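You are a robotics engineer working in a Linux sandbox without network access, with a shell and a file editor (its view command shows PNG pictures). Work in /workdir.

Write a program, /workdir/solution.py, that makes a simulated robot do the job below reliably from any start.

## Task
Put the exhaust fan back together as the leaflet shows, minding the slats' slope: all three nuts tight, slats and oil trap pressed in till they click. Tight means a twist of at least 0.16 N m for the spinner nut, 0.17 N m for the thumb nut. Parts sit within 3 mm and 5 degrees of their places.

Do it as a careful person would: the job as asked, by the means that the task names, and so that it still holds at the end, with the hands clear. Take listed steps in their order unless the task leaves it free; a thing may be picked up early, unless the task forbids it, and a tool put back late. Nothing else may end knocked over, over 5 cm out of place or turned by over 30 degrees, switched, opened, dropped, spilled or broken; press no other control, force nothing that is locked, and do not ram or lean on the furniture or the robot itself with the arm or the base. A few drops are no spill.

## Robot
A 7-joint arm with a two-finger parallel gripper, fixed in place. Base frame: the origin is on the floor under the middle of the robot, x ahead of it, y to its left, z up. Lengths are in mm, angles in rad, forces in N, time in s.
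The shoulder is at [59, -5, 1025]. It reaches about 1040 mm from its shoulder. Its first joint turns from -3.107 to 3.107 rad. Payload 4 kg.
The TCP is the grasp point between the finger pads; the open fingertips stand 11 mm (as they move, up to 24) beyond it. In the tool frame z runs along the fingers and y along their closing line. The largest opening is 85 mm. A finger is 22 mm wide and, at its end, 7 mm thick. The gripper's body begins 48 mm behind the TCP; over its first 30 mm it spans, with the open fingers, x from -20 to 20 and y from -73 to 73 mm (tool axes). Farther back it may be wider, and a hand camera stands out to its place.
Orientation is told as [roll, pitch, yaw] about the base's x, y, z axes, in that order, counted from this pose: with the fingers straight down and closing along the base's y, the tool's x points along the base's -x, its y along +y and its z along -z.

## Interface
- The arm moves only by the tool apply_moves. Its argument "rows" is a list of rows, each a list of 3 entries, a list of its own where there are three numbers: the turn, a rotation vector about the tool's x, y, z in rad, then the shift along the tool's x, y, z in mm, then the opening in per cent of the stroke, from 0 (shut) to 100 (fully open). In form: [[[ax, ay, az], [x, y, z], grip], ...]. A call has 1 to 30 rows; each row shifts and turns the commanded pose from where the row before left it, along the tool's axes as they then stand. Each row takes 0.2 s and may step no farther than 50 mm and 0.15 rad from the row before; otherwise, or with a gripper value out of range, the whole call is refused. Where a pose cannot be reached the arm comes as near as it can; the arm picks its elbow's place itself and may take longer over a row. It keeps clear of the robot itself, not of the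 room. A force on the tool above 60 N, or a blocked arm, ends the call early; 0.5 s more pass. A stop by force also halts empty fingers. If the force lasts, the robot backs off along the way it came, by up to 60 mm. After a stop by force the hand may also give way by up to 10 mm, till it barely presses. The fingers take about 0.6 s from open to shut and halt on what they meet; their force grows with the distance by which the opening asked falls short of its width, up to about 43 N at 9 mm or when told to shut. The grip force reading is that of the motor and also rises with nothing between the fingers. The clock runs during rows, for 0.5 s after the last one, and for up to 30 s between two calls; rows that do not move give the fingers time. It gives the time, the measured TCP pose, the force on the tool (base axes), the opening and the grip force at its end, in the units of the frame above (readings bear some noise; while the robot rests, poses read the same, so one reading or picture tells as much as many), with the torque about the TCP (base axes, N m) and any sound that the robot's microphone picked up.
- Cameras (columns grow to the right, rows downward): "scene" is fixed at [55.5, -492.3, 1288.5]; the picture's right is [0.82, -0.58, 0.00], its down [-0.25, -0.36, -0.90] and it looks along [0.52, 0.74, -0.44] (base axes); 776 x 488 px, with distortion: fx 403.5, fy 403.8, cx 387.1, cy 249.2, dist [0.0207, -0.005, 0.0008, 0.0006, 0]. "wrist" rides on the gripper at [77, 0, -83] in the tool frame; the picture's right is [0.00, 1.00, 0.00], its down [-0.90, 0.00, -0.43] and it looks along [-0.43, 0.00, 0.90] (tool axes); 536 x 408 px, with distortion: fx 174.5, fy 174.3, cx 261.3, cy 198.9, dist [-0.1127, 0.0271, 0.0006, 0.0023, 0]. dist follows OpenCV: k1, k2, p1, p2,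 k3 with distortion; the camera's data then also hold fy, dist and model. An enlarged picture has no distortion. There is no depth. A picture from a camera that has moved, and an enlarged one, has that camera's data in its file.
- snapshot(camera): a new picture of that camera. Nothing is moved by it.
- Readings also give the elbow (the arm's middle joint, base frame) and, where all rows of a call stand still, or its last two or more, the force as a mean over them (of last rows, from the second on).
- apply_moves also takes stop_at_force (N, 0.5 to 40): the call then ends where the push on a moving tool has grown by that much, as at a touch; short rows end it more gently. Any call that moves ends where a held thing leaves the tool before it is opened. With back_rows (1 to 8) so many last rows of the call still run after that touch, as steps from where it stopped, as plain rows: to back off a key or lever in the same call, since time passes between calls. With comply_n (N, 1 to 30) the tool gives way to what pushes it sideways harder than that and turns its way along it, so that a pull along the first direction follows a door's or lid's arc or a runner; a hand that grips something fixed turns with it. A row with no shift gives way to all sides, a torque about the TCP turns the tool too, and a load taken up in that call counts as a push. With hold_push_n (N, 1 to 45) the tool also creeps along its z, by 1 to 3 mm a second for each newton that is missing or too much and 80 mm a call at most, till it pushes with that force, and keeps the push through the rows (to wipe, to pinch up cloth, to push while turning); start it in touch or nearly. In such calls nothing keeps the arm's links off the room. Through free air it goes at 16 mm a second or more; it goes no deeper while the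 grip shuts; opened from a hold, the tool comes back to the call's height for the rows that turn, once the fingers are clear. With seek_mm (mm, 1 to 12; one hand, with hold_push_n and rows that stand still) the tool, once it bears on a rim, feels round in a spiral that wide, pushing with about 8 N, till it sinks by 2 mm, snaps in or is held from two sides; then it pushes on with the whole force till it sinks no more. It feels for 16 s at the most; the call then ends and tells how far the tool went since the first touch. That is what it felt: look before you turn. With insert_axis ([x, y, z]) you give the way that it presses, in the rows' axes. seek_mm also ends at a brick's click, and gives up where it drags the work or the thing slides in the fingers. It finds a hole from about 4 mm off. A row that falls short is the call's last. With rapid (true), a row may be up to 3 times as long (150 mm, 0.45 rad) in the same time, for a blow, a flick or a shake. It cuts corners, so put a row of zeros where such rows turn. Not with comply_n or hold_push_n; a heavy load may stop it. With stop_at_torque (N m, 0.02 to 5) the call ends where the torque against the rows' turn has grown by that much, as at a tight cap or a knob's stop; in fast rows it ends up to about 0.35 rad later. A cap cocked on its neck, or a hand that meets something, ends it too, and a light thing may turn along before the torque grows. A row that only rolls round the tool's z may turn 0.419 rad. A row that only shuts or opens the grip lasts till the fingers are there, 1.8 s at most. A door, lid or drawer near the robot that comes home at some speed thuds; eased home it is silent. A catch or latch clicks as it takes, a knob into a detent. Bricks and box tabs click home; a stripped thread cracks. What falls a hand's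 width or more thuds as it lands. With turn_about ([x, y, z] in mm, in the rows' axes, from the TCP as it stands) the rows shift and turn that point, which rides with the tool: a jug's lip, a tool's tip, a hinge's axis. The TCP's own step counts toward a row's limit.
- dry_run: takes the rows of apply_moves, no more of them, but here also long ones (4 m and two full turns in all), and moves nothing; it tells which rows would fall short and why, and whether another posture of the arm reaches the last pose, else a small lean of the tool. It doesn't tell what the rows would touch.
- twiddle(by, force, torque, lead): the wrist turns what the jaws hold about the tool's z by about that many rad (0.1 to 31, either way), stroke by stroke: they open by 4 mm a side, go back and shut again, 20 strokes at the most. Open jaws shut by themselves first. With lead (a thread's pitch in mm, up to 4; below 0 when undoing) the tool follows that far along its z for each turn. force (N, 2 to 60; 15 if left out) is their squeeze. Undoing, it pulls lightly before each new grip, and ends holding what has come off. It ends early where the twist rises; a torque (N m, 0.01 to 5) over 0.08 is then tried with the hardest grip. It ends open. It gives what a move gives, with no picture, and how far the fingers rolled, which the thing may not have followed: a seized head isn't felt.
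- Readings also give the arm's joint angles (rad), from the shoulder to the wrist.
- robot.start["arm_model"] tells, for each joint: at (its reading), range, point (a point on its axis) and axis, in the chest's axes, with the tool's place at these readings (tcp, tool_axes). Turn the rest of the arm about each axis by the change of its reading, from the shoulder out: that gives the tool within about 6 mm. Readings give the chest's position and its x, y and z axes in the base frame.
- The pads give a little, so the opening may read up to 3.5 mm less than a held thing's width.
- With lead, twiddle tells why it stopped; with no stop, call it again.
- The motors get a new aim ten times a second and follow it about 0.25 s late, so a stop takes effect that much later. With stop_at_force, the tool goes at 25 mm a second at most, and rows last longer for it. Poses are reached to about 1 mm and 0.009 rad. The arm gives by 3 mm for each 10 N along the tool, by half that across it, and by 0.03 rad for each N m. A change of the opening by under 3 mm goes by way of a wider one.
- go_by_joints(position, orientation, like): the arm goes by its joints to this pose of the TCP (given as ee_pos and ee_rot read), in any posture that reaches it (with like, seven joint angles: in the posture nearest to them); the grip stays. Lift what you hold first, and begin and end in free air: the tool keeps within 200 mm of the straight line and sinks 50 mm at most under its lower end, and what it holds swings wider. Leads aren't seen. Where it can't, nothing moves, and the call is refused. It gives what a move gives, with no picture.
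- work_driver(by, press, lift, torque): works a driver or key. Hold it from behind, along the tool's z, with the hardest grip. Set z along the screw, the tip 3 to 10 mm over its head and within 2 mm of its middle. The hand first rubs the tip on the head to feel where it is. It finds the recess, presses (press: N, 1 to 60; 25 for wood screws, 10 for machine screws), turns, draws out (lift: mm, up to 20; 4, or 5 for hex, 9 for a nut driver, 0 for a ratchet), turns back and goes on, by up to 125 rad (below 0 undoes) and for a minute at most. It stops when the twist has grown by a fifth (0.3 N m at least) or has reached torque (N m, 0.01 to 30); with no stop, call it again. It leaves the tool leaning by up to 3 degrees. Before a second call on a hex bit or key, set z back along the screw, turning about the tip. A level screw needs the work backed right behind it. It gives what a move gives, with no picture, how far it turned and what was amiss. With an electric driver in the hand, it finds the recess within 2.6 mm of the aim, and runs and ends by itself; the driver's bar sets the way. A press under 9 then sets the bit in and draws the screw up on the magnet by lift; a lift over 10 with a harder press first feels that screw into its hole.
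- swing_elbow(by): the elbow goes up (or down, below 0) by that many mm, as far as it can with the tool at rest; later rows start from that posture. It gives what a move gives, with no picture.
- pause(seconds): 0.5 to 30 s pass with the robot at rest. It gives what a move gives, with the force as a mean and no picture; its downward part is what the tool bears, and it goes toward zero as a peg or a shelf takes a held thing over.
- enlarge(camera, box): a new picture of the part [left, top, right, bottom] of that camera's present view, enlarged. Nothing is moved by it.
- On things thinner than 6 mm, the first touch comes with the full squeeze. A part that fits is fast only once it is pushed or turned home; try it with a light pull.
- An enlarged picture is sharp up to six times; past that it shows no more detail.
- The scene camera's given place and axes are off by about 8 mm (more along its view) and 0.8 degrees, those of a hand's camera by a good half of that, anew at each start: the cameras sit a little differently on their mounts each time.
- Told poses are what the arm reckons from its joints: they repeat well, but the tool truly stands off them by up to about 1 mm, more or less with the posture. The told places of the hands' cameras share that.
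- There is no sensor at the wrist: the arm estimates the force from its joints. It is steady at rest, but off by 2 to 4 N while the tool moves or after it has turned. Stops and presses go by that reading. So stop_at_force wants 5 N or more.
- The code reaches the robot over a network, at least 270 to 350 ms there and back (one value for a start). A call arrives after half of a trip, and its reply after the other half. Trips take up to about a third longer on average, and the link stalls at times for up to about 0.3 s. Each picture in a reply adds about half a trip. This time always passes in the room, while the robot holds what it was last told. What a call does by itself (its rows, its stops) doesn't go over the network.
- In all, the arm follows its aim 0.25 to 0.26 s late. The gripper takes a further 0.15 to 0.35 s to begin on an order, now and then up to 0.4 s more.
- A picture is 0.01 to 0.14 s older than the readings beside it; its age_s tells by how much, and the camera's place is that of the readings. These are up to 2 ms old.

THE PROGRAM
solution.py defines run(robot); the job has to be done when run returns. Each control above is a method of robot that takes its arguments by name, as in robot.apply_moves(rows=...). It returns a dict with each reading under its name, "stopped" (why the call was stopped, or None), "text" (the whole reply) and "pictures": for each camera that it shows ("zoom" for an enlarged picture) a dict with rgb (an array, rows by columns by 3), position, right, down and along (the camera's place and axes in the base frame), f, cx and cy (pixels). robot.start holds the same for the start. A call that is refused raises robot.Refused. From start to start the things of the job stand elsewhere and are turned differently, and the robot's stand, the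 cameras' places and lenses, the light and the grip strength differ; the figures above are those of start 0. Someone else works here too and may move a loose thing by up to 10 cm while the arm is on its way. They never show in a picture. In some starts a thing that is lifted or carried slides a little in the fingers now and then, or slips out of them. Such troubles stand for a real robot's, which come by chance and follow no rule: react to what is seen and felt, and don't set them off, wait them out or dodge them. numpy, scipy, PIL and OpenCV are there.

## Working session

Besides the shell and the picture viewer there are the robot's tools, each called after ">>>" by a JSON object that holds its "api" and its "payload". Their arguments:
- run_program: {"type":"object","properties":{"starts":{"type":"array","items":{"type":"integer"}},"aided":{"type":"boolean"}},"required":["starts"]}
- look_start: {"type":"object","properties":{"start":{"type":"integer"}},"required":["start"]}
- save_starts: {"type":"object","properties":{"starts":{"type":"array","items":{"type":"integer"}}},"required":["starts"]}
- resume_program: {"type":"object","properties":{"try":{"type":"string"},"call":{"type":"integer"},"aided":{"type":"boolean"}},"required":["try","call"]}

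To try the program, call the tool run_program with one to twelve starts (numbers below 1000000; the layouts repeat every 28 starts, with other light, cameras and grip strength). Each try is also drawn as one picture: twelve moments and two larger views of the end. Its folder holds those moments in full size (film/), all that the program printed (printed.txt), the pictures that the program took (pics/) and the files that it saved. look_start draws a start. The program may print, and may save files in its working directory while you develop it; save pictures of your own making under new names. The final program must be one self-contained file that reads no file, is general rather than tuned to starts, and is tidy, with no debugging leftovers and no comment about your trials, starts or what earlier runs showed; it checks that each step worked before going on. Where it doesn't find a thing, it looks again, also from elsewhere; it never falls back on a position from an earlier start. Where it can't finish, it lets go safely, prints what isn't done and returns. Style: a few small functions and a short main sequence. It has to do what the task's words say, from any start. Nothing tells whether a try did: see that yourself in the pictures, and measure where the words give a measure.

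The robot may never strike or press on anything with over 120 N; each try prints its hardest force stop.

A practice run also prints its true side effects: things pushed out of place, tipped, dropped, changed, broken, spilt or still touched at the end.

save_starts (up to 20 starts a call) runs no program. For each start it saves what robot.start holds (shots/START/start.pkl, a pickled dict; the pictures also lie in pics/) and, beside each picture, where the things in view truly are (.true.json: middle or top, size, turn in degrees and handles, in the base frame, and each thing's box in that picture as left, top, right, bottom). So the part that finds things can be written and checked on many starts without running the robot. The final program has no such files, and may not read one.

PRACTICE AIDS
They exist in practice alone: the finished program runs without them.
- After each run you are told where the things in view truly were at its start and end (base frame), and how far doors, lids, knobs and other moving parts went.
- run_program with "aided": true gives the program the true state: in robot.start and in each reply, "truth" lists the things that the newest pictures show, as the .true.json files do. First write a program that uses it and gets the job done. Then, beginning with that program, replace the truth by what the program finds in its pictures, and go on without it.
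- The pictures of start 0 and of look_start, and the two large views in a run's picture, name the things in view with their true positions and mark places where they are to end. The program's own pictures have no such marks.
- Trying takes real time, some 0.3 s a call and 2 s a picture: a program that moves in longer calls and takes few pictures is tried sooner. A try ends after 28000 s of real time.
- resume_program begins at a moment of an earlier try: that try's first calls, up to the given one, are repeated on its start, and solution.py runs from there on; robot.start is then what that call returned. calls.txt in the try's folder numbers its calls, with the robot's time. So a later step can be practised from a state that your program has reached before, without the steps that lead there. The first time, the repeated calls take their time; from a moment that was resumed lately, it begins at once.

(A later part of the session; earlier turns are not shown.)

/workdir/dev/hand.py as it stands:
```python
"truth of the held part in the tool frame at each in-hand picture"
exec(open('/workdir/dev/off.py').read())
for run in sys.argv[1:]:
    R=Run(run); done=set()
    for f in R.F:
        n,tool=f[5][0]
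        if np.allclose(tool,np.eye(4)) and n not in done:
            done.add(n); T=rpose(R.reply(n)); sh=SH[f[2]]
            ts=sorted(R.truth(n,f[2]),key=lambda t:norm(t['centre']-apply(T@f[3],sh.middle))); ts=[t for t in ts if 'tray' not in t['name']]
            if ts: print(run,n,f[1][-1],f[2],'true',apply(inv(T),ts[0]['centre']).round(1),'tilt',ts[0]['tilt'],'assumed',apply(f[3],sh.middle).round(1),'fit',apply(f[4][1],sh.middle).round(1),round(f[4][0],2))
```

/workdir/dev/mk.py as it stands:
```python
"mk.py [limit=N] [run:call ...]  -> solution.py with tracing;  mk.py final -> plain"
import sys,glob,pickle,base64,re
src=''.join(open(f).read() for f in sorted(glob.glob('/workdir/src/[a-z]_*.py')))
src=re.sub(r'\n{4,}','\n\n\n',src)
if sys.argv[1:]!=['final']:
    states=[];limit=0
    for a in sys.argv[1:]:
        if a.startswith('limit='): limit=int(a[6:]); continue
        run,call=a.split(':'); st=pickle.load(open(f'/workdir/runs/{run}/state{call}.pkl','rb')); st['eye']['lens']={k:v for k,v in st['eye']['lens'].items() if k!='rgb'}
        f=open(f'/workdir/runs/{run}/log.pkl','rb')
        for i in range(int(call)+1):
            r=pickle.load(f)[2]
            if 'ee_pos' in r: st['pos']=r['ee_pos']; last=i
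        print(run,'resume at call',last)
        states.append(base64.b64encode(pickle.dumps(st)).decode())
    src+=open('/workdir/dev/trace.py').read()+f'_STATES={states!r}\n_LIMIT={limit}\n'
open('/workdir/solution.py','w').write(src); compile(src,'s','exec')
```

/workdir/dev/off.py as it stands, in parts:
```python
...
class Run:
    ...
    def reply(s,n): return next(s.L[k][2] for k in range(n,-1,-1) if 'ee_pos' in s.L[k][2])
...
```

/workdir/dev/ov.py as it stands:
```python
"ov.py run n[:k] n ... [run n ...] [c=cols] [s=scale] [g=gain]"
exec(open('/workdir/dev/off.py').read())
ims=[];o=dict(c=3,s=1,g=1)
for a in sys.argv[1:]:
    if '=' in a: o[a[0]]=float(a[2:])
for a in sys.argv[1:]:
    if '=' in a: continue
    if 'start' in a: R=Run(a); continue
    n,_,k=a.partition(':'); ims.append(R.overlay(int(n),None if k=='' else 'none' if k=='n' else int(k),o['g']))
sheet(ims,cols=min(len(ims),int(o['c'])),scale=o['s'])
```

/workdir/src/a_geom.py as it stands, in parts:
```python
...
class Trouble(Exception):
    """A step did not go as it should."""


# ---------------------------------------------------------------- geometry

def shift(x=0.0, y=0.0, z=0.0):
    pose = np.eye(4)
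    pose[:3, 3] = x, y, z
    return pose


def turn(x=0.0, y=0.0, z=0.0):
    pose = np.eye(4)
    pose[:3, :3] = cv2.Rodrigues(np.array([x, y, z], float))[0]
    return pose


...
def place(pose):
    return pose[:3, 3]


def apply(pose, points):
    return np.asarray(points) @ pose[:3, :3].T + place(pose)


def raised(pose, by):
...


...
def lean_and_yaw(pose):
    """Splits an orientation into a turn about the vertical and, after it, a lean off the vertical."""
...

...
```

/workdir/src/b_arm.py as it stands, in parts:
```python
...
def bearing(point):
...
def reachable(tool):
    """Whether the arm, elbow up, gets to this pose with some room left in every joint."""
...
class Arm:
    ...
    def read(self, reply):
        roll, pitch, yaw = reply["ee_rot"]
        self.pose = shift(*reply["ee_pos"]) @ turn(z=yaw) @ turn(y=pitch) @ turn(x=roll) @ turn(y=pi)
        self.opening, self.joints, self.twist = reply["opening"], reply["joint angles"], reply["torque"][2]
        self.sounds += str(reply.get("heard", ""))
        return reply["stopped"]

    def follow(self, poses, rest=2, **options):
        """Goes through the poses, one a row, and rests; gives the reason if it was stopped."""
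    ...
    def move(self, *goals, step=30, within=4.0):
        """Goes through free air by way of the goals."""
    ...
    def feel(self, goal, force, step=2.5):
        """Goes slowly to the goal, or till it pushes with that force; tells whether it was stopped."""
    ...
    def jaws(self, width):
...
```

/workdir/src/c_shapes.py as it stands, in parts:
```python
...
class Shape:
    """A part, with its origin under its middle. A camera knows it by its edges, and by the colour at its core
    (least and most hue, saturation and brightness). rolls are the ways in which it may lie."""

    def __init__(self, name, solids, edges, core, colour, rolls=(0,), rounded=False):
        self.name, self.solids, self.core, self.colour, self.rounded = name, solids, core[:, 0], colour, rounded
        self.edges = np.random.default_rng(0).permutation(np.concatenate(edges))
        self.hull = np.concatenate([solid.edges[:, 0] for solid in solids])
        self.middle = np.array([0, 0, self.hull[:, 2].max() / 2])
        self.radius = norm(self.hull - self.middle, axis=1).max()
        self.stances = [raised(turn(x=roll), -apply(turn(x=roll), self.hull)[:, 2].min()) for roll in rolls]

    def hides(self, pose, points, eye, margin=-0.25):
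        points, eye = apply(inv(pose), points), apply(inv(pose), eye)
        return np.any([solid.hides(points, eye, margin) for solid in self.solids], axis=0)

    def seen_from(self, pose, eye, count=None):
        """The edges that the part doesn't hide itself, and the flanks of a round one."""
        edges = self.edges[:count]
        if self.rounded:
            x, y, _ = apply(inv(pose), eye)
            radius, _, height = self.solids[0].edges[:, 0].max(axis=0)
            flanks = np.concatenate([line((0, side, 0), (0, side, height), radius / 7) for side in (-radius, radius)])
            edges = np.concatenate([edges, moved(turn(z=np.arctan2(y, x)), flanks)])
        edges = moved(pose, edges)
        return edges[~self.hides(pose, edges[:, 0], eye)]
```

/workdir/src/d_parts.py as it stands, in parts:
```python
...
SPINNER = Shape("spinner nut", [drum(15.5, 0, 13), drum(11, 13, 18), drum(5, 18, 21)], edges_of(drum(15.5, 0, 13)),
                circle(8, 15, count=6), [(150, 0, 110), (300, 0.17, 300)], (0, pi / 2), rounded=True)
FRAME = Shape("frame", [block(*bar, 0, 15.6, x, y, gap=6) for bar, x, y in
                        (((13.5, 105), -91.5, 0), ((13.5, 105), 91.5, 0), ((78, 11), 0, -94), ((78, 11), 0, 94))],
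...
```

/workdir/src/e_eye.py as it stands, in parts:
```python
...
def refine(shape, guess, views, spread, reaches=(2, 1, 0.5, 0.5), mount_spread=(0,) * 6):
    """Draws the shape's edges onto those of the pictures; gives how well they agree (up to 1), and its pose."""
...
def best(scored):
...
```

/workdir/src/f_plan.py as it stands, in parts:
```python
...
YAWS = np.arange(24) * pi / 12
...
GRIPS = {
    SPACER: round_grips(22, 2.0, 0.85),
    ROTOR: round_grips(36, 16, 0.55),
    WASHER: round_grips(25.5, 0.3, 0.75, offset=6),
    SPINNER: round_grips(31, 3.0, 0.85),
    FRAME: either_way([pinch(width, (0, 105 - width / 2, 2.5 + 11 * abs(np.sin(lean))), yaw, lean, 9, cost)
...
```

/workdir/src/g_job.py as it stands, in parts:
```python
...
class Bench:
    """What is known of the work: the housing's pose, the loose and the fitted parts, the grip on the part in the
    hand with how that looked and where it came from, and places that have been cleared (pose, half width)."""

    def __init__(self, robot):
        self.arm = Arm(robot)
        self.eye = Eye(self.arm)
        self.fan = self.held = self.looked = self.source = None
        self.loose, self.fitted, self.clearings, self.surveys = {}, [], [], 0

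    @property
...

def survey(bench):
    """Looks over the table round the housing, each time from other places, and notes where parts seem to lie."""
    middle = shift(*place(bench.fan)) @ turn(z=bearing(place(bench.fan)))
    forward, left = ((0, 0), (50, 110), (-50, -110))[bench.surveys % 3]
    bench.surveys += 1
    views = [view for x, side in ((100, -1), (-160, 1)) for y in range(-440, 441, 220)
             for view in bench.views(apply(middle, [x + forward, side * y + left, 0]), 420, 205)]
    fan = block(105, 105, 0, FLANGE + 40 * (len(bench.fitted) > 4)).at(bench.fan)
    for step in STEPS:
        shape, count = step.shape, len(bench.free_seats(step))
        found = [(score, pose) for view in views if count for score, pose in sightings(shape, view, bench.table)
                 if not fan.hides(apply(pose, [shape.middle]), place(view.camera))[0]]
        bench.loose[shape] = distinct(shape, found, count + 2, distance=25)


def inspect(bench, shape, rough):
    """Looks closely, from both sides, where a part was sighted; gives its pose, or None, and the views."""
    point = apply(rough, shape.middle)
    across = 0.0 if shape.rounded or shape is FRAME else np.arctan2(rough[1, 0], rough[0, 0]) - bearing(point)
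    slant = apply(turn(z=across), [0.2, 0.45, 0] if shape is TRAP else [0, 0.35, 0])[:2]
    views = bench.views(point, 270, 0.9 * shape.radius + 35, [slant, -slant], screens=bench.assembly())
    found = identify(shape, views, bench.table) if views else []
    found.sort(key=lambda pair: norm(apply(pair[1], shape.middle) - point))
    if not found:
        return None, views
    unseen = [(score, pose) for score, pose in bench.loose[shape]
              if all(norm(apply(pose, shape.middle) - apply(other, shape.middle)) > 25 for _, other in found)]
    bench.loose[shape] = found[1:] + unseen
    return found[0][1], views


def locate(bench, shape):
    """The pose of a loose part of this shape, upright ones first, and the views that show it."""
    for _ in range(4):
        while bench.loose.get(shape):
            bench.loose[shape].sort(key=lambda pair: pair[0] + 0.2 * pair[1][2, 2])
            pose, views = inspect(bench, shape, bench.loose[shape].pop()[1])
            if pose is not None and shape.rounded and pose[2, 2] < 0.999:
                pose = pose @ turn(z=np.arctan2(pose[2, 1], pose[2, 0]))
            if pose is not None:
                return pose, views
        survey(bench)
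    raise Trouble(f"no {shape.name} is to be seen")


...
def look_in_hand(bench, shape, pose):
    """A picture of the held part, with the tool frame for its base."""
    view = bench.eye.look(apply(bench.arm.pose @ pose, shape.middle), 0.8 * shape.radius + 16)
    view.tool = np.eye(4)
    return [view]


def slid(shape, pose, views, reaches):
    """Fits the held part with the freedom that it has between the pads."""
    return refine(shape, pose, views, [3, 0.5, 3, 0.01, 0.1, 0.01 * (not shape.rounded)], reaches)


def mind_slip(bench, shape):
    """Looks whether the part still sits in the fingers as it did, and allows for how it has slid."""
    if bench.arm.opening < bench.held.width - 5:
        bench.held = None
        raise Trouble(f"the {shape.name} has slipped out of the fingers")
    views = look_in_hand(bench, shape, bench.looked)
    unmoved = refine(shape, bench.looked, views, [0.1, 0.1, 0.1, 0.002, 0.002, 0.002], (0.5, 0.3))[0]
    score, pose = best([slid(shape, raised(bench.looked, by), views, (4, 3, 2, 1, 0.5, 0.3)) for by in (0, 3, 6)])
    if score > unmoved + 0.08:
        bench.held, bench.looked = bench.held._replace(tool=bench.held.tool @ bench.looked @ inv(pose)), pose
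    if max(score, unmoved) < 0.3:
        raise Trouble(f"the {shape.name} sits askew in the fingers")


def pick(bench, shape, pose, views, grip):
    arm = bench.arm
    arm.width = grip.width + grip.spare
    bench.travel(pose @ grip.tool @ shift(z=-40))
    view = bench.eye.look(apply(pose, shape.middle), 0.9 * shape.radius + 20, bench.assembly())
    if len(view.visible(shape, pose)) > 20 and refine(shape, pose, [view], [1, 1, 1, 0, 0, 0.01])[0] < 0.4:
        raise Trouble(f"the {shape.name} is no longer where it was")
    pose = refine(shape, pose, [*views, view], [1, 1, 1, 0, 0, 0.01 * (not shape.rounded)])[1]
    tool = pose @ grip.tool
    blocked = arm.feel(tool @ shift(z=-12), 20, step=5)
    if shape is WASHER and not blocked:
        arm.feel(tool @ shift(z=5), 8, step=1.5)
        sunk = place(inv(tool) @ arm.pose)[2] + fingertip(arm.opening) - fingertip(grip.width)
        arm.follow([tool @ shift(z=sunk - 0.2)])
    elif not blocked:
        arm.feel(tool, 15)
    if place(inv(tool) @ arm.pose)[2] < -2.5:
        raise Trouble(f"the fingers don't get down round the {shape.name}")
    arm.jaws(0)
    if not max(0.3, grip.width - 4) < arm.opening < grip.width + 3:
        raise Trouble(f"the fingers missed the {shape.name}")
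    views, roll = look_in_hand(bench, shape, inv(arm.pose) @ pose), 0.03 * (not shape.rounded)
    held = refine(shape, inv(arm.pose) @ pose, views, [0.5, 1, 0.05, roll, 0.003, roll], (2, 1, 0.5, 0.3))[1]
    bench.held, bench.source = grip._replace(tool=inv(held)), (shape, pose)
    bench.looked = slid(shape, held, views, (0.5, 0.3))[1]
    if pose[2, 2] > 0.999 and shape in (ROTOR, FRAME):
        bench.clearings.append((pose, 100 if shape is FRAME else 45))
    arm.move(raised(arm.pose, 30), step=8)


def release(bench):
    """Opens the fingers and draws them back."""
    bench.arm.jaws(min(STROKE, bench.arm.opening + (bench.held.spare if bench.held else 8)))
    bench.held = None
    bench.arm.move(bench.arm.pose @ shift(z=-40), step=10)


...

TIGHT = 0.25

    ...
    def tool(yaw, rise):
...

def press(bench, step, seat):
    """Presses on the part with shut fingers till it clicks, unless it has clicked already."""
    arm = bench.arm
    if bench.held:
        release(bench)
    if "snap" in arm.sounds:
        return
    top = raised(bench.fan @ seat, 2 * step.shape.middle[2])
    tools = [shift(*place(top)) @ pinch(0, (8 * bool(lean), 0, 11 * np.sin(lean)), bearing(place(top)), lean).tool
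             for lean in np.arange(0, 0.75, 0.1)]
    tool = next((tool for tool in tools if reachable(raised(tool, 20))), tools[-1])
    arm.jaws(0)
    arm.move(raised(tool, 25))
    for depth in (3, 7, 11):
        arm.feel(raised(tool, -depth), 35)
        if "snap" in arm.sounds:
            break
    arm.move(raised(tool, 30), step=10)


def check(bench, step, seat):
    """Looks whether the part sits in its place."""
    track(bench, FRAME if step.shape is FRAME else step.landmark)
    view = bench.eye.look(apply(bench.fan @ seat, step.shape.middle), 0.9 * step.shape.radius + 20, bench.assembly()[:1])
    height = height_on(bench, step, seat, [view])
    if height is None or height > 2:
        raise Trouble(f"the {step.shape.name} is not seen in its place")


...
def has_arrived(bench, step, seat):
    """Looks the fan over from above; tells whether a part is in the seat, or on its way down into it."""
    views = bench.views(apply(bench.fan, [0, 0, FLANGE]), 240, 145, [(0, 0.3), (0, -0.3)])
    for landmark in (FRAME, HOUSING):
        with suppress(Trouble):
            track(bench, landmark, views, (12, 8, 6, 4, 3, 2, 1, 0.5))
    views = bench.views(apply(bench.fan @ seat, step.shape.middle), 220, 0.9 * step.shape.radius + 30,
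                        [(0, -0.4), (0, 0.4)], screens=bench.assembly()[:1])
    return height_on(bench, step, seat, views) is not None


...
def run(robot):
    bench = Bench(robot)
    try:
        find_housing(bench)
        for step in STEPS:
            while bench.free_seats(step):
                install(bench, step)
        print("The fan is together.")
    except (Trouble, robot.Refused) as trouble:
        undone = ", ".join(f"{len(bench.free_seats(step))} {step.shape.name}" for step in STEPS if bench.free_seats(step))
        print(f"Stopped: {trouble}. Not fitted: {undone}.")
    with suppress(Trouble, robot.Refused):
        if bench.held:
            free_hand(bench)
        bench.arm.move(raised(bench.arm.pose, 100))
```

```bash
cd /workdir && python3 - <<'E'
p='src/c_shapes.py'; s=open(p).read()
s=s.replace('''rolls are the ways in which it may lie."""

    def __init__(self, name, solids, edges, core, colour, rolls=(0,), rounded=False):''','''rolls are the ways in which it may lie. Pictures of it reach
    as far as field; that is made wider where the edges only roughly match the part."""

    def __init__(self, name, solids, edges, core, colour, rolls=(0,), rounded=False, field=None):''')
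s=s.replace('''        self.stances =''','''        self.field = field or 0.9 * self.radius + 20
        self.stances =''')
open(p,'w').write(s)
p='src/d_parts.py'; s=open(p).read()
s=s.replace("(0, pi / 2), rounded=True)\nFRAME","(0, pi / 2), rounded=True, field=90)\nFRAME")
open(p,'w').write(s)
p='src/b_arm.py'; s=open(p).read()
s=s.replace('''self.opening, self.joints, self.twist = reply["opening"], reply["joint angles"], reply["torque"][2]''','''self.opening, self.joints = reply["opening"], reply["joint angles"]''')
s+='''
    def twist(self):
        """The torque about the vertical, with the bias that the arm's last move has left."""
        return np.mean([self.robot.pause(seconds=0.5)["torque"][2] for _ in range(2)])
'''
open(p,'w').write(s)

p='src/g_job.py'; s=open(p).read()
s=s.replace("0.9 * shape.radius + 35","shape.field + 15").replace("0.8 * shape.radius + 16","0.85 * shape.field").replace("0.9 * shape.radius + 20","shape.field")
s=s.replace("0.9 * step.shape.radius + 20","step.shape.field").replace("0.9 * step.shape.radius + 30","step.shape.field + 10")
a=s.index("TIGHT = 0.25"); b=s.index("def press(")
s=s[:a]+'''TIGHT, PITCH = 0.22, 1.1


def swing(nut, grip):
    """How far to either side the tool can go round the nut's axis with this grip."""
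    return next((yaw for yaw in np.arange(0, 2.4, 0.1) if not all(
        reachable(raised(nut, 8) @ turn(z=side * (yaw + 0.1)) @ grip.tool) for side in (-1, 1))), 2.4)


def orbit(arm, nut, grip, end, **options):
    """Takes the tool round the nut's axis to that yaw, rising and sinking with the thread; tells whether it was
    stopped. Only a pure roll may go in long rows, so an upright tool comes back onto its path in the last one."""
    start = lean_and_yaw(inv(nut) @ arm.pose @ inv(grip.tool))[1]
    upright = grip.tool[2, 2] < -0.999
    yaws = np.linspace(start, end, int(abs(end - start) / (0.3 if upright else 0.1)) + 2)[1:]
    poses = [nut @ shift(z=yaw * PITCH / (2 * pi)) @ turn(z=yaw) @ grip.tool for yaw in yaws]
    if upright:
        poses = [arm.pose @ turn(z=start - yaw) for yaw in yaws] + poses[-1:]
    return bool(arm.follow(poses, rest=1, **options))


def screw(bench, step, seat):
    """Screws a nut down stroke by stroke, till it bears a twist of TIGHT. Once it is snug the strokes are short."""
    arm, centre = bench.arm, place(bench.fan @ seat)
    nut = shift(*centre) @ turn(z=bearing(centre))
    grip = max(GRIPS[step.shape][::len(YAWS)], key=lambda grip: swing(nut, grip) - 0.3 * grip.cost)
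    limit = max(swing(nut, grip), 0.3)
    if bench.held:
        orbit(arm, arm.pose @ inv(bench.held.tool), bench.held, -min(limit, 1.2), stop_at_torque=0.4)
        release(bench, 0)
    arm.width = grip.width + 8
    arm.move(nut @ grip.tool, step=10)
    snug = False
    for _ in range(int(5 * step.thread / limit) + 12):
        yaw = lean_and_yaw(inv(nut) @ arm.pose @ inv(grip.tool))[1]
        if not snug or yaw < 0.1 - limit:
            orbit(arm, nut, grip, yaw := limit)
        arm.jaws(0)
        stopped = orbit(arm, nut, grip, yaw - 0.09 if snug else -limit, stop_at_torque=0.55 if snug else 0.28)
        twist = arm.twist()
        arm.jaws(grip.width + 8)
        twist -= arm.twist()
        if twist > TIGHT:
            return release(bench)
        snug = stopped or abs(twist) > 0.09
    raise Trouble(f"the {step.shape.name} doesn't get tight")


'''+s[b:]
s=s.replace('''def release(bench):''','''def release(bench, back=40):''').replace("bench.arm.pose @ shift(z=-40), step=10)","bench.arm.pose @ shift(z=-back), step=10)")
s=s.replace("arm.feel(tool @ shift(z=5), 8, step=1.5)","arm.feel(tool @ shift(z=10), 8, step=1.5)")

a=s.index("def slid("); b=s.index("def pick(")
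s=s[:a]+'''def mind_slip(bench, shape):
    """Looks how the part sits in the fingers now, and allows for how it has slid."""
    if bench.arm.opening < bench.held.width - 5:
        bench.held = None
        raise Trouble(f"the {shape.name} has slipped out of the fingers")
    pose, roll = inv(bench.held.tool), 0.01 * (not shape.rounded)
    views = look_in_hand(bench, shape, pose)
    score, kept = refine(shape, pose, views, [0.5, 1, 0.03, roll, 0.002, roll], (1, 0.5, 0.3))
    spread = [3, 0.5, 3, roll, 0.1 * (shape is not SPINNER), roll]
    slid = [refine(shape, raised(kept, by), views, spread, (4, 3, 2, 1, 0.5, 0.3)) for by in (0, 3, 6)]
    score, pose = best([(score + 0.08, kept), *slid])
    if score < 0.3:
        raise Trouble(f"the {shape.name} sits askew in the fingers")
    bench.held = bench.held._replace(tool=inv(pose))


'''+s[b:]
s=s.replace("    bench.looked = slid(shape, held, views, (0.5, 0.3))[1]\n","").replace("self.looked = ","").replace("hand with how that looked and where it came from","hand with that part's shape and former pose")
s=s.replace('''    return found[0][1], views
''','''    pose = found[0][1]
    return raised(pose, max(0.0, bench.table - apply(pose, shape.hull)[:, 2].min())), views
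''')
s=s.replace('''    for _ in range(4):
        while bench.loose.get(shape):''','''    for again in (True, True, True, False):
        while bench.loose.get(shape):''').replace('''        survey(bench)
    raise Trouble(f"no {shape.name} is to be seen")''','''        if again:
            survey(bench)
    raise Lost(f"no {shape.name} is to be seen")''').replace("except (Trouble, robot.Refused) as","except (Trouble, Lost, robot.Refused) as")
open(p,'w').write(s)
p='src/a_geom.py'; s=open(p).read()
s=s.replace('''as it should."""
''','''as it should."""


class Lost(Exception):
    """A part is nowhere to be found."""
''')
open(p,'w').write(s)
E
python3 dev/mk.py && python3 -c "import solution"
```

```text
(no output)
```

>>> {"api": "run_program", "payload": {"starts": [9,15,1,4,11,18], "aided": true}}

```text
start 9: the program ran to its end; ended at 2855 s after 1487 calls; force stops 0; side effects: none; picture: runs/017_start9/film.png
truly, at the start (base frame, mm): fan housing middle [611.0, 209.0, 795.0], turned -92.0 degrees; shaft spacer middle [512.0, 437.0, 749.0], turned -89.0 degrees; fan rotor middle [716.0, -76.0, 757.0], turned 175.0 degrees; fibre washer middle [478.0, 402.0, 746.0], turned -120.0 degrees; louvre frame middle [640.0, 490.0, 752.0], turned -90.0 degrees; spinner nut middle [757.0, -255.0, 750.0], turned -92.0 degrees; thumb nut middle [476.0, 650.0, 747.0], turned 122.0 degrees; thumb nut middle [445.0, 217.0, 747.0], turned 4.0 degrees; louvre slat middle [453.0, -60.0, 762.0], turned -90.0 degrees; louvre slat middle [403.0, -151.0, 758.0], turned -88.0 degrees; louvre slat middle [527.0, -60.0, 762.0], turned -90.0 degrees; louvre slat middle [564.0, -60.0, 762.0], turned -90.0 degrees; louvre slat middle [601.0, -60.0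, 762.0], turned -90.0 degrees; oil trap middle [703.0, -229.0, 762.0], turned 103.0 degrees; rotor tray middle [605.0, -60.0, 745.0], turned -90.0 degrees
truly, at the end (base frame, mm): fan housing middle [610.0, 204.0, 795.0], turned -92.0 degrees; fan rotor middle [624.0, 202.0, 797.0], turned -172.0 degrees; louvre frame middle [624.0, 205.0, 833.0], turned -92.0 degrees; spinner nut middle [624.0, 204.0, 825.0], turned -63.0 degrees; thumb nut middle [721.0, 291.0, 848.0], turned 95.0 degrees; thumb nut middle [715.0, 110.0, 848.0], turned -173.0 degrees; louvre slat middle [453.0, -60.0, 762.0], turned -90.0 degrees; louvre slat middle [403.0, -151.0, 758.0], turned -88.0 degrees; louvre slat middle [527.0, -60.0, 762.0], turned -90.0 degrees; louvre slat middle [564.0, -60.0, 762.0], turned -90.0 degrees; louvre slat middle [601.0, -60.0, 762.0], turned -90.0 degrees; oil trap middle [703.0, -229.0, 762.0], turned 103.0 degrees; fan leaflet middle [942.0, -40.0, 873.0], turned -90.0 degrees; rotor tray middle [605.0, -60.0, 745.0], turned -90.0 degrees
Trouble: the spinner nut doesn't get tight.
Trouble: the thumb nut doesn't get tight.
Trouble: the thumb nut is not seen in its place.
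Trouble: the thumb nut is not seen in its place.
Trouble: the thumb nut doesn't get tight.
Trouble: the thumb nut is not seen in its place.
Trouble: the thumb nut is not seen in its place.
Trouble: the arm was held up: stopped in row 18: the held thing left the tool; the commanded pose is now the measured one.
Trouble: the thumb nut is not seen in its place.
Trouble: the thumb nut is not seen in its place.
Stopped: the thumb nut could not be fitted. Not fitted: 1 thumb nut, 5 slat, 1 oil trap.
sim 2855 real 5805 cpu 39 calls 1487

start 15: the program ran to its end; ended at 1165 s after 499 calls; force stops 0; side effects: none; picture: runs/017_start15/film.png
truly, at the start (base frame, mm): fan housing middle [685.0, 169.0, 795.0], turned -93.0 degrees; shaft spacer middle [468.0, 269.0, 745.0], turned 85.0 degrees; fan rotor middle [752.0, -70.0, 757.0], turned -90.0 degrees; fibre washer middle [534.0, 343.0, 746.0], turned -139.0 degrees; louvre frame middle [690.0, 440.0, 752.0], turned -90.0 degrees; spinner nut middle [597.0, -305.0, 750.0], turned 63.0 degrees; thumb nut middle [489.0, 187.0, 747.0], turned 156.0 degrees; thumb nut middle [510.0, 612.0, 747.0], turned -178.0 degrees; louvre slat middle [503.0, -110.0, 762.0], turned -90.0 degrees; louvre slat middle [540.0, -110.0, 762.0], turned -90.0 degrees; louvre slat middle [463.0, -124.0, 758.0], turned -88.0 degrees; louvre slat middle [614.0, -110.0, 762.0], turned -90.0 degrees; louvre slat middle [651.0, -110.0, 762.0], turned -90.0 degrees; oil trap middle [723.0, -197.0, 766.0], turned 0.0 degrees
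truly, at the end (base frame, mm): fan housing middle [684.0, 170.0, 795.0], turned -97.0 degrees; fan rotor middle [699.0, 168.0, 797.0], turned -81.0 degrees; fibre washer middle [697.0, 168.0, 812.0], turned 167.0 degrees; louvre frame middle [690.0, 440.0, 752.0], turned -90.0 degrees; spinner nut middle [752.0, 140.0, 755.0], turned 10.0 degrees; thumb nut middle [489.0, 187.0, 747.0], turned 156.0 degrees; thumb nut middle [510.0, 612.0, 747.0], turned -178.0 degrees; louvre slat middle [503.0, -110.0, 762.0], turned -90.0 degrees; louvre slat middle [540.0, -110.0, 762.0], turned -90.0 degrees; louvre slat middle [463.0, -124.0, 758.0], turned -88.0 degrees; louvre slat middle [614.0, -110.0, 762.0], turned -90.0 degrees; louvre slat middle [651.0, -110.0, 762.0], turned -90.0 degrees; oil trap middle [723.0, -197.0, 766.0], turned 0.0 degrees; rotor tray middle [655.0, -110.0, 745.0], turned -90.0 degrees
Trouble: the spacer is no longer where it was.
Trouble: the spinner nut doesn't get tight.
Stopped: no spinner nut is to be seen. Not fitted: 1 spinner nut, 1 frame, 2 thumb nut, 5 slat, 1 oil trap.
sim 1165 real 2010 cpu 93 calls 499

start 1: the program ran to its end; ended at 977 s after 466 calls; force stops 0; side effects: none; picture: runs/017_start1/film.png
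truly, at the start (base frame, mm): fan housing middle [683.0, -32.0, 795.0], turned -95.0 degrees; shaft spacer middle [573.0, 408.0, 745.0], turned 91.0 degrees; fan rotor middle [752.0, -270.0, 757.0], turned -90.0 degrees; fibre washer middle [452.0, 173.0, 742.0], turned 122.0 degrees; louvre frame middle [693.0, 233.0, 752.0], turned -89.0 degrees; spinner nut middle [762.0, -460.0, 750.0], turned 18.0 degrees; thumb nut middle [530.0, 459.0, 747.0], turned 85.0 degrees; thumb nut middle [508.0, 223.0, 751.0], turned 8.0 degrees; louvre slat middle [503.0, -310.0, 762.0], turned -90.0 degrees; louvre slat middle [485.0, -86.0, 758.0], turned 108.0 degrees; louvre slat middle [577.0, -310.0, 762.0], turned -90.0 degrees; louvre slat middle [614.0, -310.0, 762.0], turned -90.0 degrees; louvre slat middle [651.0, -310.0, 762.0], turned -90.0 degrees; oil trap middle [681.0, -481.0, 762.0], turned -43.0 degrees; rotor tray middle [655.0, -310.0, 745.0], turned -90.0 degrees
truly, at the end (base frame, mm): fan housing middle [684.0, -32.0, 795.0], turned -94.0 degrees; fan rotor middle [700.0, -33.0, 797.0], turned -72.0 degrees; louvre frame middle [698.0, -34.0, 833.0], turned -94.0 degrees; spinner nut middle [698.0, -33.0, 825.0], turned 99.0 degrees; thumb nut middle [527.0, 458.0, 747.0], turned 71.0 degrees; thumb nut middle [504.0, 224.0, 751.0], turned 13.0 degrees; louvre slat middle [503.0, -310.0, 762.0], turned -90.0 degrees; louvre slat middle [485.0, -86.0, 758.0], turned 108.0 degrees; louvre slat middle [577.0, -310.0, 762.0], turned -90.0 degrees; louvre slat middle [614.0, -310.0, 762.0], turned -90.0 degrees; louvre slat middle [651.0, -310.0, 762.0], turned -90.0 degrees; oil trap middle [681.0, -481.0, 762.0], turned -43.0 degrees; frame tray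 middle [648.0, 233.0, 746.0], turned -89.0 degrees; blue long-sleeved top middle [800.0, 635.0, 759.0], its own corners (two of the hem, then the upper outer ends) [[751.0, 626.0, 743.0], [766.0, 682.0, 742.0], [778.0, 761.0, 742.0], [843.0, 750.0, 741.0]], the middle of its top edge [812.0, 761.0, 742.0], 25% lying open
Trouble: the thumb nut can't be fitted as it is held.
Trouble: the thumb nut can't be fitted as it is held.
Trouble: the thumb nut can't be fitted as it is held.
Trouble: the thumb nut can't be fitted as it is held.
Trouble: the thumb nut can't be fitted as it is held.
Trouble: the thumb nut can't be fitted as it is held.
Stopped: the thumb nut could not be fitted. Not fitted: 2 thumb nut, 5 slat, 1 oil trap.
sim 977 real 1689 cpu 44 calls 466

start 4: the program ran to its end; ended at 951 s after 408 calls; force stops 0; side effects: none; picture: runs/017_start4/film.png
truly, at the start (base frame, mm): fan housing middle [619.0, 149.0, 795.0], turned -90.0 degrees; shaft spacer middle [634.0, 589.0, 745.0], turned -62.0 degrees; fan rotor middle [692.0, -80.0, 757.0], turned -91.0 degrees; fibre washer middle [430.0, 264.0, 742.0], turned 94.0 degrees; louvre frame middle [640.0, 440.0, 752.0], turned -90.0 degrees; spinner nut middle [664.0, -318.0, 750.0], turned 148.0 degrees; thumb nut middle [694.0, 293.0, 747.0], turned 84.0 degrees; thumb nut middle [446.0, 630.0, 747.0], turned -78.0 degrees; louvre slat middle [443.0, -117.0, 762.0], turned -91.0 degrees; louvre slat middle [480.0, -117.0, 762.0], turned -91.0 degrees; louvre slat middle [517.0, -118.0, 762.0], turned -91.0 degrees; louvre slat middle [554.0, -118.0, 762.0], turned -91.0 degrees; louvre slat middle [591.0, -119.0, 762.0], turned -91.0 degrees; oil trap middle [702.0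, -219.0, 766.0], turned -132.0 degrees; rotor tray middle [595.0, -119.0, 745.0], turned -91.0 degrees
truly, at the end (base frame, mm): fan housing middle [621.0, 94.0, 802.0], turned -86.0 degrees; fan rotor middle [637.0, 95.0, 803.0], turned -59.0 degrees; fibre washer middle [636.0, 96.0, 818.0], turned 93.0 degrees; louvre frame middle [640.0, 440.0, 752.0], turned -90.0 degrees; spinner nut middle [664.0, -320.0, 750.0], turned 128.0 degrees; thumb nut middle [694.0, 293.0, 747.0], turned 84.0 degrees; thumb nut middle [446.0, 630.0, 747.0], turned -78.0 degrees; louvre slat middle [443.0, -118.0, 762.0], turned -91.0 degrees; louvre slat middle [480.0, -118.0, 762.0], turned -91.0 degrees; louvre slat middle [517.0, -119.0, 762.0], turned -90.0 degrees; louvre slat middle [554.0, -119.0, 762.0], turned -90.0 degrees; louvre slat middle [591.0, -120.0, 762.0], turned -90.0 degrees; oil trap middle [702.0, -220.0, 766.0], turned -132.0 degrees; rotor tray middle [595.0, -120.0, 745.0], turned -91.0 degrees; fan leaflet middle [978.0, -63.0, 873.0], turned -98.0 degrees
Trouble: the spinner nut doesn't go in.
Trouble: the housing is not where it was.
Trouble: the spinner nut is no longer where it was.
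Trouble: the housing is not where it was.
Trouble: the housing is not where it was.
Trouble: the housing is not where it was.
Stopped: the spinner nut could not be fitted. Not fitted: 1 spinner nut, 1 frame, 2 thumb nut, 5 slat, 1 oil trap.
sim 950 real 1433 cpu 113 calls 408

start 11: the program ran to its end; ended at 1718 s after 851 calls; force stops 0; side effects: none; picture: runs/017_start11/film.png
truly, at the start (base frame, mm): fan housing middle [555.0, 169.0, 795.0], turned -77.0 degrees; shaft spacer middle [392.0, 381.0, 745.0], turned 103.0 degrees; fan rotor middle [702.0, -70.0, 757.0], turned -90.0 degrees; fibre washer middle [596.0, 638.0, 742.0], turned -91.0 degrees; louvre frame middle [640.0, 440.0, 752.0], turned -90.0 degrees; spinner nut middle [683.0, -190.0, 754.0], turned -98.0 degrees; thumb nut middle [397.0, 567.0, 747.0], turned -173.0 degrees; thumb nut middle [742.0, 198.0, 747.0], turned 139.0 degrees; louvre slat middle [453.0, -110.0, 762.0], turned -90.0 degrees; louvre slat middle [490.0, -110.0, 762.0], turned -90.0 degrees; louvre slat middle [527.0, -110.0, 762.0], turned -90.0 degrees; louvre slat middle [564.0, -110.0, 762.0], turned -90.0 degrees; louvre slat middle [601.0, -110.0, 762.0], turned -90.0 degrees; oil trap middle [752.0, -280.0, 762.0], turned -61.0 degrees; rotor tray middle [605.0, -110.0, 745.0], turned -90.0 degrees
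truly, at the end (base frame, mm): fan housing middle [563.0, 182.0, 795.0], turned -88.0 degrees; fan rotor middle [578.0, 182.0, 797.0], turned -83.0 degrees; louvre frame middle [577.0, 183.0, 833.0], turned -88.0 degrees; spinner nut middle [577.0, 183.0, 825.0], turned -66.0 degrees; thumb nut middle [397.0, 567.0, 747.0], turned -173.0 degrees; thumb nut middle [668.0, 277.0, 848.0], turned 120.0 degrees; louvre slat middle [453.0, -110.0, 762.0], turned -90.0 degrees; louvre slat middle [490.0, -110.0, 762.0], turned -90.0 degrees; louvre slat middle [527.0, -110.0, 762.0], turned -90.0 degrees; louvre slat middle [564.0, -110.0, 762.0], turned -90.0 degrees; louvre slat middle [601.0, -110.0, 762.0], turned -90.0 degrees; oil trap middle [752.0, -280.0, 762.0], turned -61.0 degrees; frame tray middle [595.0, 440.0, 746.0], turned -90.0 degrees
Trouble: the arm was held up: stopped in row 14: the held thing left the tool; the commanded pose is now the measured one.
Trouble: the frame doesn't go in.
Trouble: the thumb nut is not seen in its place.
Trouble: the thumb nut is not seen in its place.
Trouble: the thumb nut is not seen in its place.
Trouble: the thumb nut is not seen in its place.
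Trouble: the housing is not where it was.
Trouble: the thumb nut is not seen in its place.
Stopped: the thumb nut could not be fitted. Not fitted: 2 thumb nut, 5 slat, 1 oil trap.
sim 1717 real 3333 cpu 82 calls 851

start 18: the program ran to its end; ended at 1774 s after 859 calls; force stops 0; side effects: none; picture: runs/017_start18/film.png
truly, at the start (base frame, mm): fan housing middle [665.0, 128.0, 795.0], turned -94.0 degrees; shaft spacer middle [503.0, 562.0, 745.0], turned 90.0 degrees; fan rotor middle [758.0, -113.0, 757.0], turned 178.0 degrees; fibre washer middle [458.0, 572.0, 742.0], turned -57.0 degrees; louvre frame middle [690.0, 390.0, 752.0], turned -90.0 degrees; spinner nut middle [792.0, -224.0, 754.0], turned -69.0 degrees; thumb nut middle [543.0, 488.0, 751.0], turned -134.0 degrees; thumb nut middle [493.0, 159.0, 747.0], turned 118.0 degrees; louvre slat middle [503.0, -160.0, 762.0], turned -90.0 degrees; louvre slat middle [540.0, -160.0, 762.0], turned -90.0 degrees; louvre slat middle [750.0, -313.0, 758.0], turned 0.0 degrees; louvre slat middle [614.0, -160.0, 762.0], turned -90.0 degrees; louvre slat middle [651.0, -160.0, 762.0], turned -90.0 degrees; oil trap middle [723.0, -247.0, 766.0], turned 0.0 degrees; rotor tray middle [655.0, -160.0, 745.0], turned -90.0 degrees
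truly, at the end (base frame, mm): fan housing middle [662.0, 125.0, 795.0], turned -97.0 degrees; fan rotor middle [676.0, 122.0, 797.0], turned -171.0 degrees; louvre frame middle [677.0, 126.0, 833.0], turned -97.0 degrees; spinner nut middle [676.0, 124.0, 825.0], turned -58.0 degrees; thumb nut middle [781.0, 203.0, 848.0], turned -109.0 degrees; thumb nut middle [759.0, 22.0, 851.0], turned 162.0 degrees; louvre slat middle [503.0, -160.0, 762.0], turned -90.0 degrees; louvre slat middle [540.0, -160.0, 762.0], turned -90.0 degrees; louvre slat middle [750.0, -313.0, 758.0], turned 0.0 degrees; louvre slat middle [614.0, -160.0, 762.0], turned -90.0 degrees; louvre slat middle [651.0, -160.0, 762.0], turned -90.0 degrees; oil trap middle [723.0, -247.0, 766.0], turned 0.0 degrees; rotor tray middle [655.0, -160.0, 745.0], turned -90.0 degrees; fan leaflet middle [988.0, -196.0, 873.0], turned -81.0 degrees
Trouble: the thumb nut is not seen in its place.
Trouble: the arm was held up: stopped in row 2: the held thing left the tool; the commanded pose is now the measured one.
Trouble: the thumb nut is not seen in its place.
Trouble: the arm was held up: stopped in row 3: the held thing left the tool; the commanded pose is now the measured one.
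Trouble: the arm was held up: stopped in row 3: the held thing left the tool; the commanded pose is now the measured one.
Trouble: the arm was held up: stopped in row 3: the held thing left the tool; the commanded pose is now the measured one.
Stopped: the thumb nut could not be fitted. Not fitted: 1 thumb nut, 5 slat, 1 oil trap.
sim 1774 real 4004 cpu 28 calls 859
```

```bash
cd /workdir && cat > dev/tr.sh <<'E'
#!/bin/sh
# tr.sh run from to [width]
awk -v a=$2 -v b=$3 '$1>=a && $1<=b' /workdir/runs/$1/trace.txt | grep -v "pause\|> locate\|< locate\|< inspect\|> fetch\|< fetch\|> track\|> mind_slip\|> line_up" | sed -E 's/^ *([0-9]+) +([0-9]+)\.[0-9] +/\1 /; s/\. apply/./; s/  +/ /g; s/; the commanded pose.*//; s/the force on the tool changed by as much as was asked/FORCE/; s/the torque grew by the amount asked( for)?/TORQUE/; s/[,'"'"']//g; s/stopped in row/stop/' | cut -c1-${4:-150}
E
chmod +x dev/tr.sh; python3 dev/hand.py 017_start{9,15,1,4,11,18} | sed 's/017_start//; s/  */ /g' | awk '!/spacer|rotor/ || /^(11|15) /' | awk '{k=$1$4; c[k]++; if (c[k]<=5) print}'
```

```text
9 90 pick washer true [ 0. 0.2 21.6] tilt 0 assumed [-0.4 0.5 21.9] fit [-0.4 0.1 21.9] 0.66
9 93 mind_slip washer true [ 0.5 0.1 21.8] tilt 0 assumed [-0.4 0.1 21.9] fit [-0.5 0.1 21.9] 0.73
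9 111 pick spinner nut true [-0.7 -0.2 16.9] tilt 0 assumed [-0.7 0.1 16.8] fit [-0.2 0.1 16.8] 0.63
9 114 mind_slip spinner nut true [-0.6 0. 17.3] tilt 0 assumed [-0.2 0.1 16.8] fit [-0.1 0.1 16.8] 0.65
9 402 pick frame true [ 0.1 -91.7 17.9] tilt 0 assumed [ 0.1 -91.7 18.5] fit [ -0. -91.6 18.5] 0.88
9 405 mind_slip frame true [ -0.1 -91.2 18.4] tilt 0 assumed [ -0. -91.6 18.5] fit [ -0.1 -91.6 18.5] 0.81
9 424 pick thumb nut true [-3.3 -0.1 21.6] tilt 0 assumed [-3.8 -0.4 21.6] fit [-3.9 0.1 21.5] 0.45
9 427 mind_slip thumb nut true [-3.1 -0.5 21.7] tilt 0 assumed [-3.9 0.1 21.5] fit [-3.9 0.1 21.5] 0.47
9 436 mind_slip thumb nut true [-2.9 -0.1 21.5] tilt 1 assumed [-2. 0.1 19.5] fit [-2.2 0.1 19.5] 0.62
9 903 pick thumb nut true [ 0.7 0.2 20.1] tilt 0 assumed [ 0.7 0.3 20.1] fit [ 1. 0. 20.1] 0.36
9 906 mind_slip thumb nut true [ 1.1 0.3 20. ] tilt 0 assumed [ 1. 0. 20.1] fit [ 1. 0.1 20.1] 0.44
15 81 pick spacer true [-4.7 0.1 22.3] tilt 0 assumed [-4.4 0.5 22.6] fit [-4.5 0.2 22.6] 0.74
15 84 mind_slip spacer true [-3.6 0. 21.9] tilt 0 assumed [-4.5 0.2 22.6] fit [-4.6 0.3 22.6] 0.79
15 104 pick rotor true [ 2.4 0.2 26.3] tilt 0 assumed [ 0.2 -0.1 26.4] fit [ 0.1 0.2 26.4] 0.91
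15 107 mind_slip rotor true [ 1.5 0.9 25.9] tilt 0 assumed [ 0.1 0.2 26.4] fit [ 0.1 0.2 26.4] 0.87
15 126 pick washer true [-0.1 0.1 22.1] tilt 0 assumed [-0.2 -0.1 22.3] fit [-0.4 0.3 22.3] 0.68
15 129 mind_slip washer true [ 0.2 0.6 21.6] tilt 0 assumed [-0.4 0.3 22.3] fit [-0.5 0.2 22.3] 0.79
15 147 pick spinner nut true [ 0.8 0.2 15.3] tilt 0 assumed [ 0.1 0.3 15.7] fit [ 1.1 -0.1 15.7] 0.55
15 150 mind_slip spinner nut true [ 1.8 -0.3 16. ] tilt 1 assumed [ 1.1 -0.1 15.7] fit [ 1.4 -0.1 15.7] 0.39
1 90 pick washer true [ 0.6 -0.5 22.2] tilt 0 assumed [-0.5 -0.2 20.5] fit [ 1.4 0.4 20.5] 0.67
1 93 mind_slip washer true [ 0.8 -0.7 21.8] tilt 0 assumed [ 1.4 0.4 20.5] fit [ 1.2 0.4 20.5] 0.67
1 111 pick spinner nut true [-5. -1.3 19.6] tilt 0 assumed [-3.3 -0.1 18.1] fit [-3.4 0.7 18.1] 0.66
1 114 mind_slip spinner nut true [-4. -0.5 20.7] tilt 7 assumed [-3.4 0.7 18.1] fit [-3.3 0.7 18.1] 0.69
1 248 pick frame true [ 1.4 90.3 19.9] tilt 0 assumed [ 0.8 91.9 19.2] fit [ 1. 91.7 19.2] 0.88
1 251 mind_slip frame true [ 2.2 90. 19.7] tilt 0 assumed [ 1. 91.7 19.2] fit [ 1.1 91.7 19.2] 0.84
1 271 pick thumb nut true [-1.8 -0.5 21.6] tilt 0 assumed [-1.9 -0. 21. ] fit [-2.1 0.4 21. ] 0.37
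1 274 mind_slip thumb nut true [-1.3 -0.9 21.7] tilt 0 assumed [-2.1 0.4 21. ] fit [-2.1 0.4 21. ] 0.46
1 297 pick thumb nut true [-1.4 -0.7 21.6] tilt 0 assumed [-1.9 -0.8 20.6] fit [-1.8 0.4 20.6] 0.46
1 300 mind_slip thumb nut true [-1. -0.3 21.4] tilt 0 assumed [-1.8 0.4 20.6] fit [-1.8 0.4 20.6] 0.5
1 351 pick thumb nut true [-1.8 -0.5 21.5] tilt 1 assumed [-2.1 0.3 20.8] fit [-1.6 0.3 20.8] 0.35
4 90 pick washer true [-0.4 0.9 22.2] tilt 0 assumed [-0.5 -0.1 22.1] fit [-0.5 0.3 22.1] 0.57
4 93 mind_slip washer true [-0.7 -0.2 21.6] tilt 0 assumed [-0.5 0.3 22.1] fit [-0.6 0.3 22.1] 0.73
4 113 pick spinner nut true [-0. -0.4 19.2] tilt 0 assumed [-0.3 0. 16.1] fit [-0.3 0.8 16.1] 0.57
4 116 mind_slip spinner nut true [ 0.1 0.4 18.8] tilt 18 assumed [-0.3 0.8 16.1] fit [-0.1 0.5 16.1] 0.52
4 125 mind_slip spinner nut true [-0.3 0.2 18.4] tilt 1 assumed [-0.1 0.5 16.1] fit [ 1. 0.3 16.2] 0.46
4 132 mind_slip spinner nut true [ 0.4 -0. 18.5] tilt 1 assumed [ 1.8 0.5 15.9] fit [ 2.3 0.5 15.9] 0.63
4 190 pick spinner nut true [ 0.4 0.1 18.8] tilt 0 assumed [ 0.3 0.4 16. ] fit [ 0.7 1.1 16. ] 0.57
11 44 pick spacer true [ 0.7 0.4 21.1] tilt 0 assumed [-0.3 -0.3 21. ] fit [-0.2 0.2 21. ] 0.77
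11 47 mind_slip spacer true [ 0.1 0. 20.5] tilt 0 assumed [-0.2 0.2 21. ] fit [-0.1 0.2 21. ] 0.7
11 66 pick rotor true [ 2.3 -0.2 26.1] tilt 0 assumed [ 0.2 -0.1 26.1] fit [ 0.3 0.1 26.1] 0.92
11 69 mind_slip rotor true [ 2.4 0.7 26.2] tilt 0 assumed [ 0.3 0.1 26.1] fit [ 0.3 0.2 26.1] 0.86
11 90 pick washer true [-6.8 0.4 23.6] tilt 0 assumed [-7. 0.1 23.6] fit [-7.1 0.2 23.6] 0.62
11 133 pick washer true [-2. -0.6 23.8] tilt 180 assumed [-2.3 0. 24.2] fit [-2.5 0.2 24.2] 0.57
11 136 mind_slip washer true [-1.7 -0.3 24. ] tilt 180 assumed [-2.5 0.2 24.2] fit [-2.7 0.2 24.2] 0.58
11 156 pick spinner nut true [-0.2 -0.5 12.4] tilt 0 assumed [-0.1 -0. 16. ] fit [-0.3 0.1 16. ] 0.45
11 159 mind_slip spinner nut true [ 0.2 -0.1 13.4] tilt 0 assumed [-0.3 0.1 16. ] fit [-0.8 -0.1 16. ] 0.39
11 341 pick frame true [ 0.4 91.9 21.1] tilt 0 assumed [-0.2 91.7 21.7] fit [ 0.3 91.6 21.7] 0.9
11 344 mind_slip frame true [ 0.5 91.5 21.5] tilt 0 assumed [ 0.3 91.6 21.7] fit [ 0.4 91.5 21.7] 0.85
11 351 mind_slip frame true [ 1.7 90.9 14. ] tilt 5 assumed [ 0.4 91.5 21.7] fit [ 0.1 91.2 21.7] 0.45
11 360 mind_slip frame true [ 2. 91.2 14.5] tilt 4 assumed [-0.3 90.9 21.8] fit [-0.4 90.9 21.8] 0.55
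11 409 pick frame true [-0.2 91.6 21.1] tilt 0 assumed [-0. 92.5 21.9] fit [ 0.2 91.6 21.9] 0.89
11 431 pick thumb nut true [ 0.5 -0.6 19.4] tilt 0 assumed [ 0. -0.2 19.6] fit [-0.2 0.2 19.6] 0.47
11 434 mind_slip thumb nut true [ 0.9 0. 19.4] tilt 0 assumed [-0.2 0.2 19.6] fit [-0.2 0.2 19.6] 0.47
18 92 pick washer true [ 0.5 -0.5 22.3] tilt 0 assumed [ 0.8 0. 22.7] fit [ 0.3 0.5 22.7] 0.61
18 95 mind_slip washer true [ 0. -0.5 22.3] tilt 0 assumed [ 0.3 0.5 22.7] fit [ 0.4 0.6 22.7] 0.7
18 115 pick spinner nut true [-2.7 -0. 15.9] tilt 0 assumed [-3. 0.1 17.5] fit [-2.5 0.5 17.5] 0.52
18 118 mind_slip spinner nut true [-2.7 -0.1 16.7] tilt 0 assumed [-2.5 0.5 17.5] fit [-2.1 0.6 17.5] 0.63
18 329 pick frame true [ 0. 91.6 20. ] tilt 0 assumed [-0. 92.2 20.5] fit [ 0.4 91.9 20.5] 0.91
18 332 mind_slip frame true [ 0.3 91.8 19.4] tilt 0 assumed [ 0.4 91.9 20.5] fit [ 0.4 91.8 20.5] 0.89
18 352 pick thumb nut true [-4. 0.4 21.8] tilt 0 assumed [-4. 0.5 21.8] fit [-4. 0.5 21.8] 0.26
18 355 mind_slip thumb nut true [-5.1 -0.6 21.8] tilt 0 assumed [-4. 0.5 21.8] fit [-3.9 0.5 21.8] 0.41
18 626 pick thumb nut true [ 0.2 -0.4 20. ] tilt 0 assumed [-0. 0. 20.6] fit [ 0. 0.4 20.6] 0.31
18 630 mind_slip thumb nut true [-0.1 0.3 20. ] tilt 0 assumed [ 0. 0.4 20.6] fit [ 0.1 0.2 20.6] 0.42
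```

```bash
cd /workdir && python3 dev/ov.py 017_start4 105 107 017_start11 150 017_start9 418 420:0 427:0 017_start18 346 355:0 g=1.5; grep -n "height_on" runs/017_start{9,11,18}/trace.txt | awk '{printf "%s %s %s; ", substr($1,10,8),$2,$NF}'
```

```text
start9/t 57 0.67; start9/t 79 0.01; start9/t 101 -0.47; start9/t 343 -0.69; start9/t 392 0.59; start9/t 414 0.08; start9/t 720 0.44; start9/t 740 5.66; start9/t 750 0.40; start9/t 836 5.60; start9/t 846 0.05; start9/t 889 1.24; start9/t 2213.6 0.99; start9/t 2286.2 2.69; start9/t 2304.5 0.70; start9/t 2560.5 3.21; start9/t 2578.4 0.82; start9/t 2599.6 0.72; start9/t 2623.1 3.21; start9/t 2641.2 0.57; start9/t 2848.2 2.95; start11/ 56 0.10; start11/ 79 0.00; start11/ 146 -0.62; start11/ 331 0.75; start11/ 421 -0.04; start11/ 537 0.33; start11/ 557 3.22; start11/ 567 -0.17; start11/ 652 3.09; start11/ 662 0.39; start11/ 720 3.93; start11/ 730 0.21; start11/ 770 0.47; start11/ 848 3.63; start18/ 58 -0.24; start18/ 81 1.03; start18/ 105 -0.27; start18/ 319 0.54; start18/ 342 0.14; start18/ 616 -1.40; start18/ 705 4.98; start18/ 715 4.68; start18/ 728 4.33; start18/ 828 3.91; start18/ 841 4.08; start18/ 854 3.62; 
```

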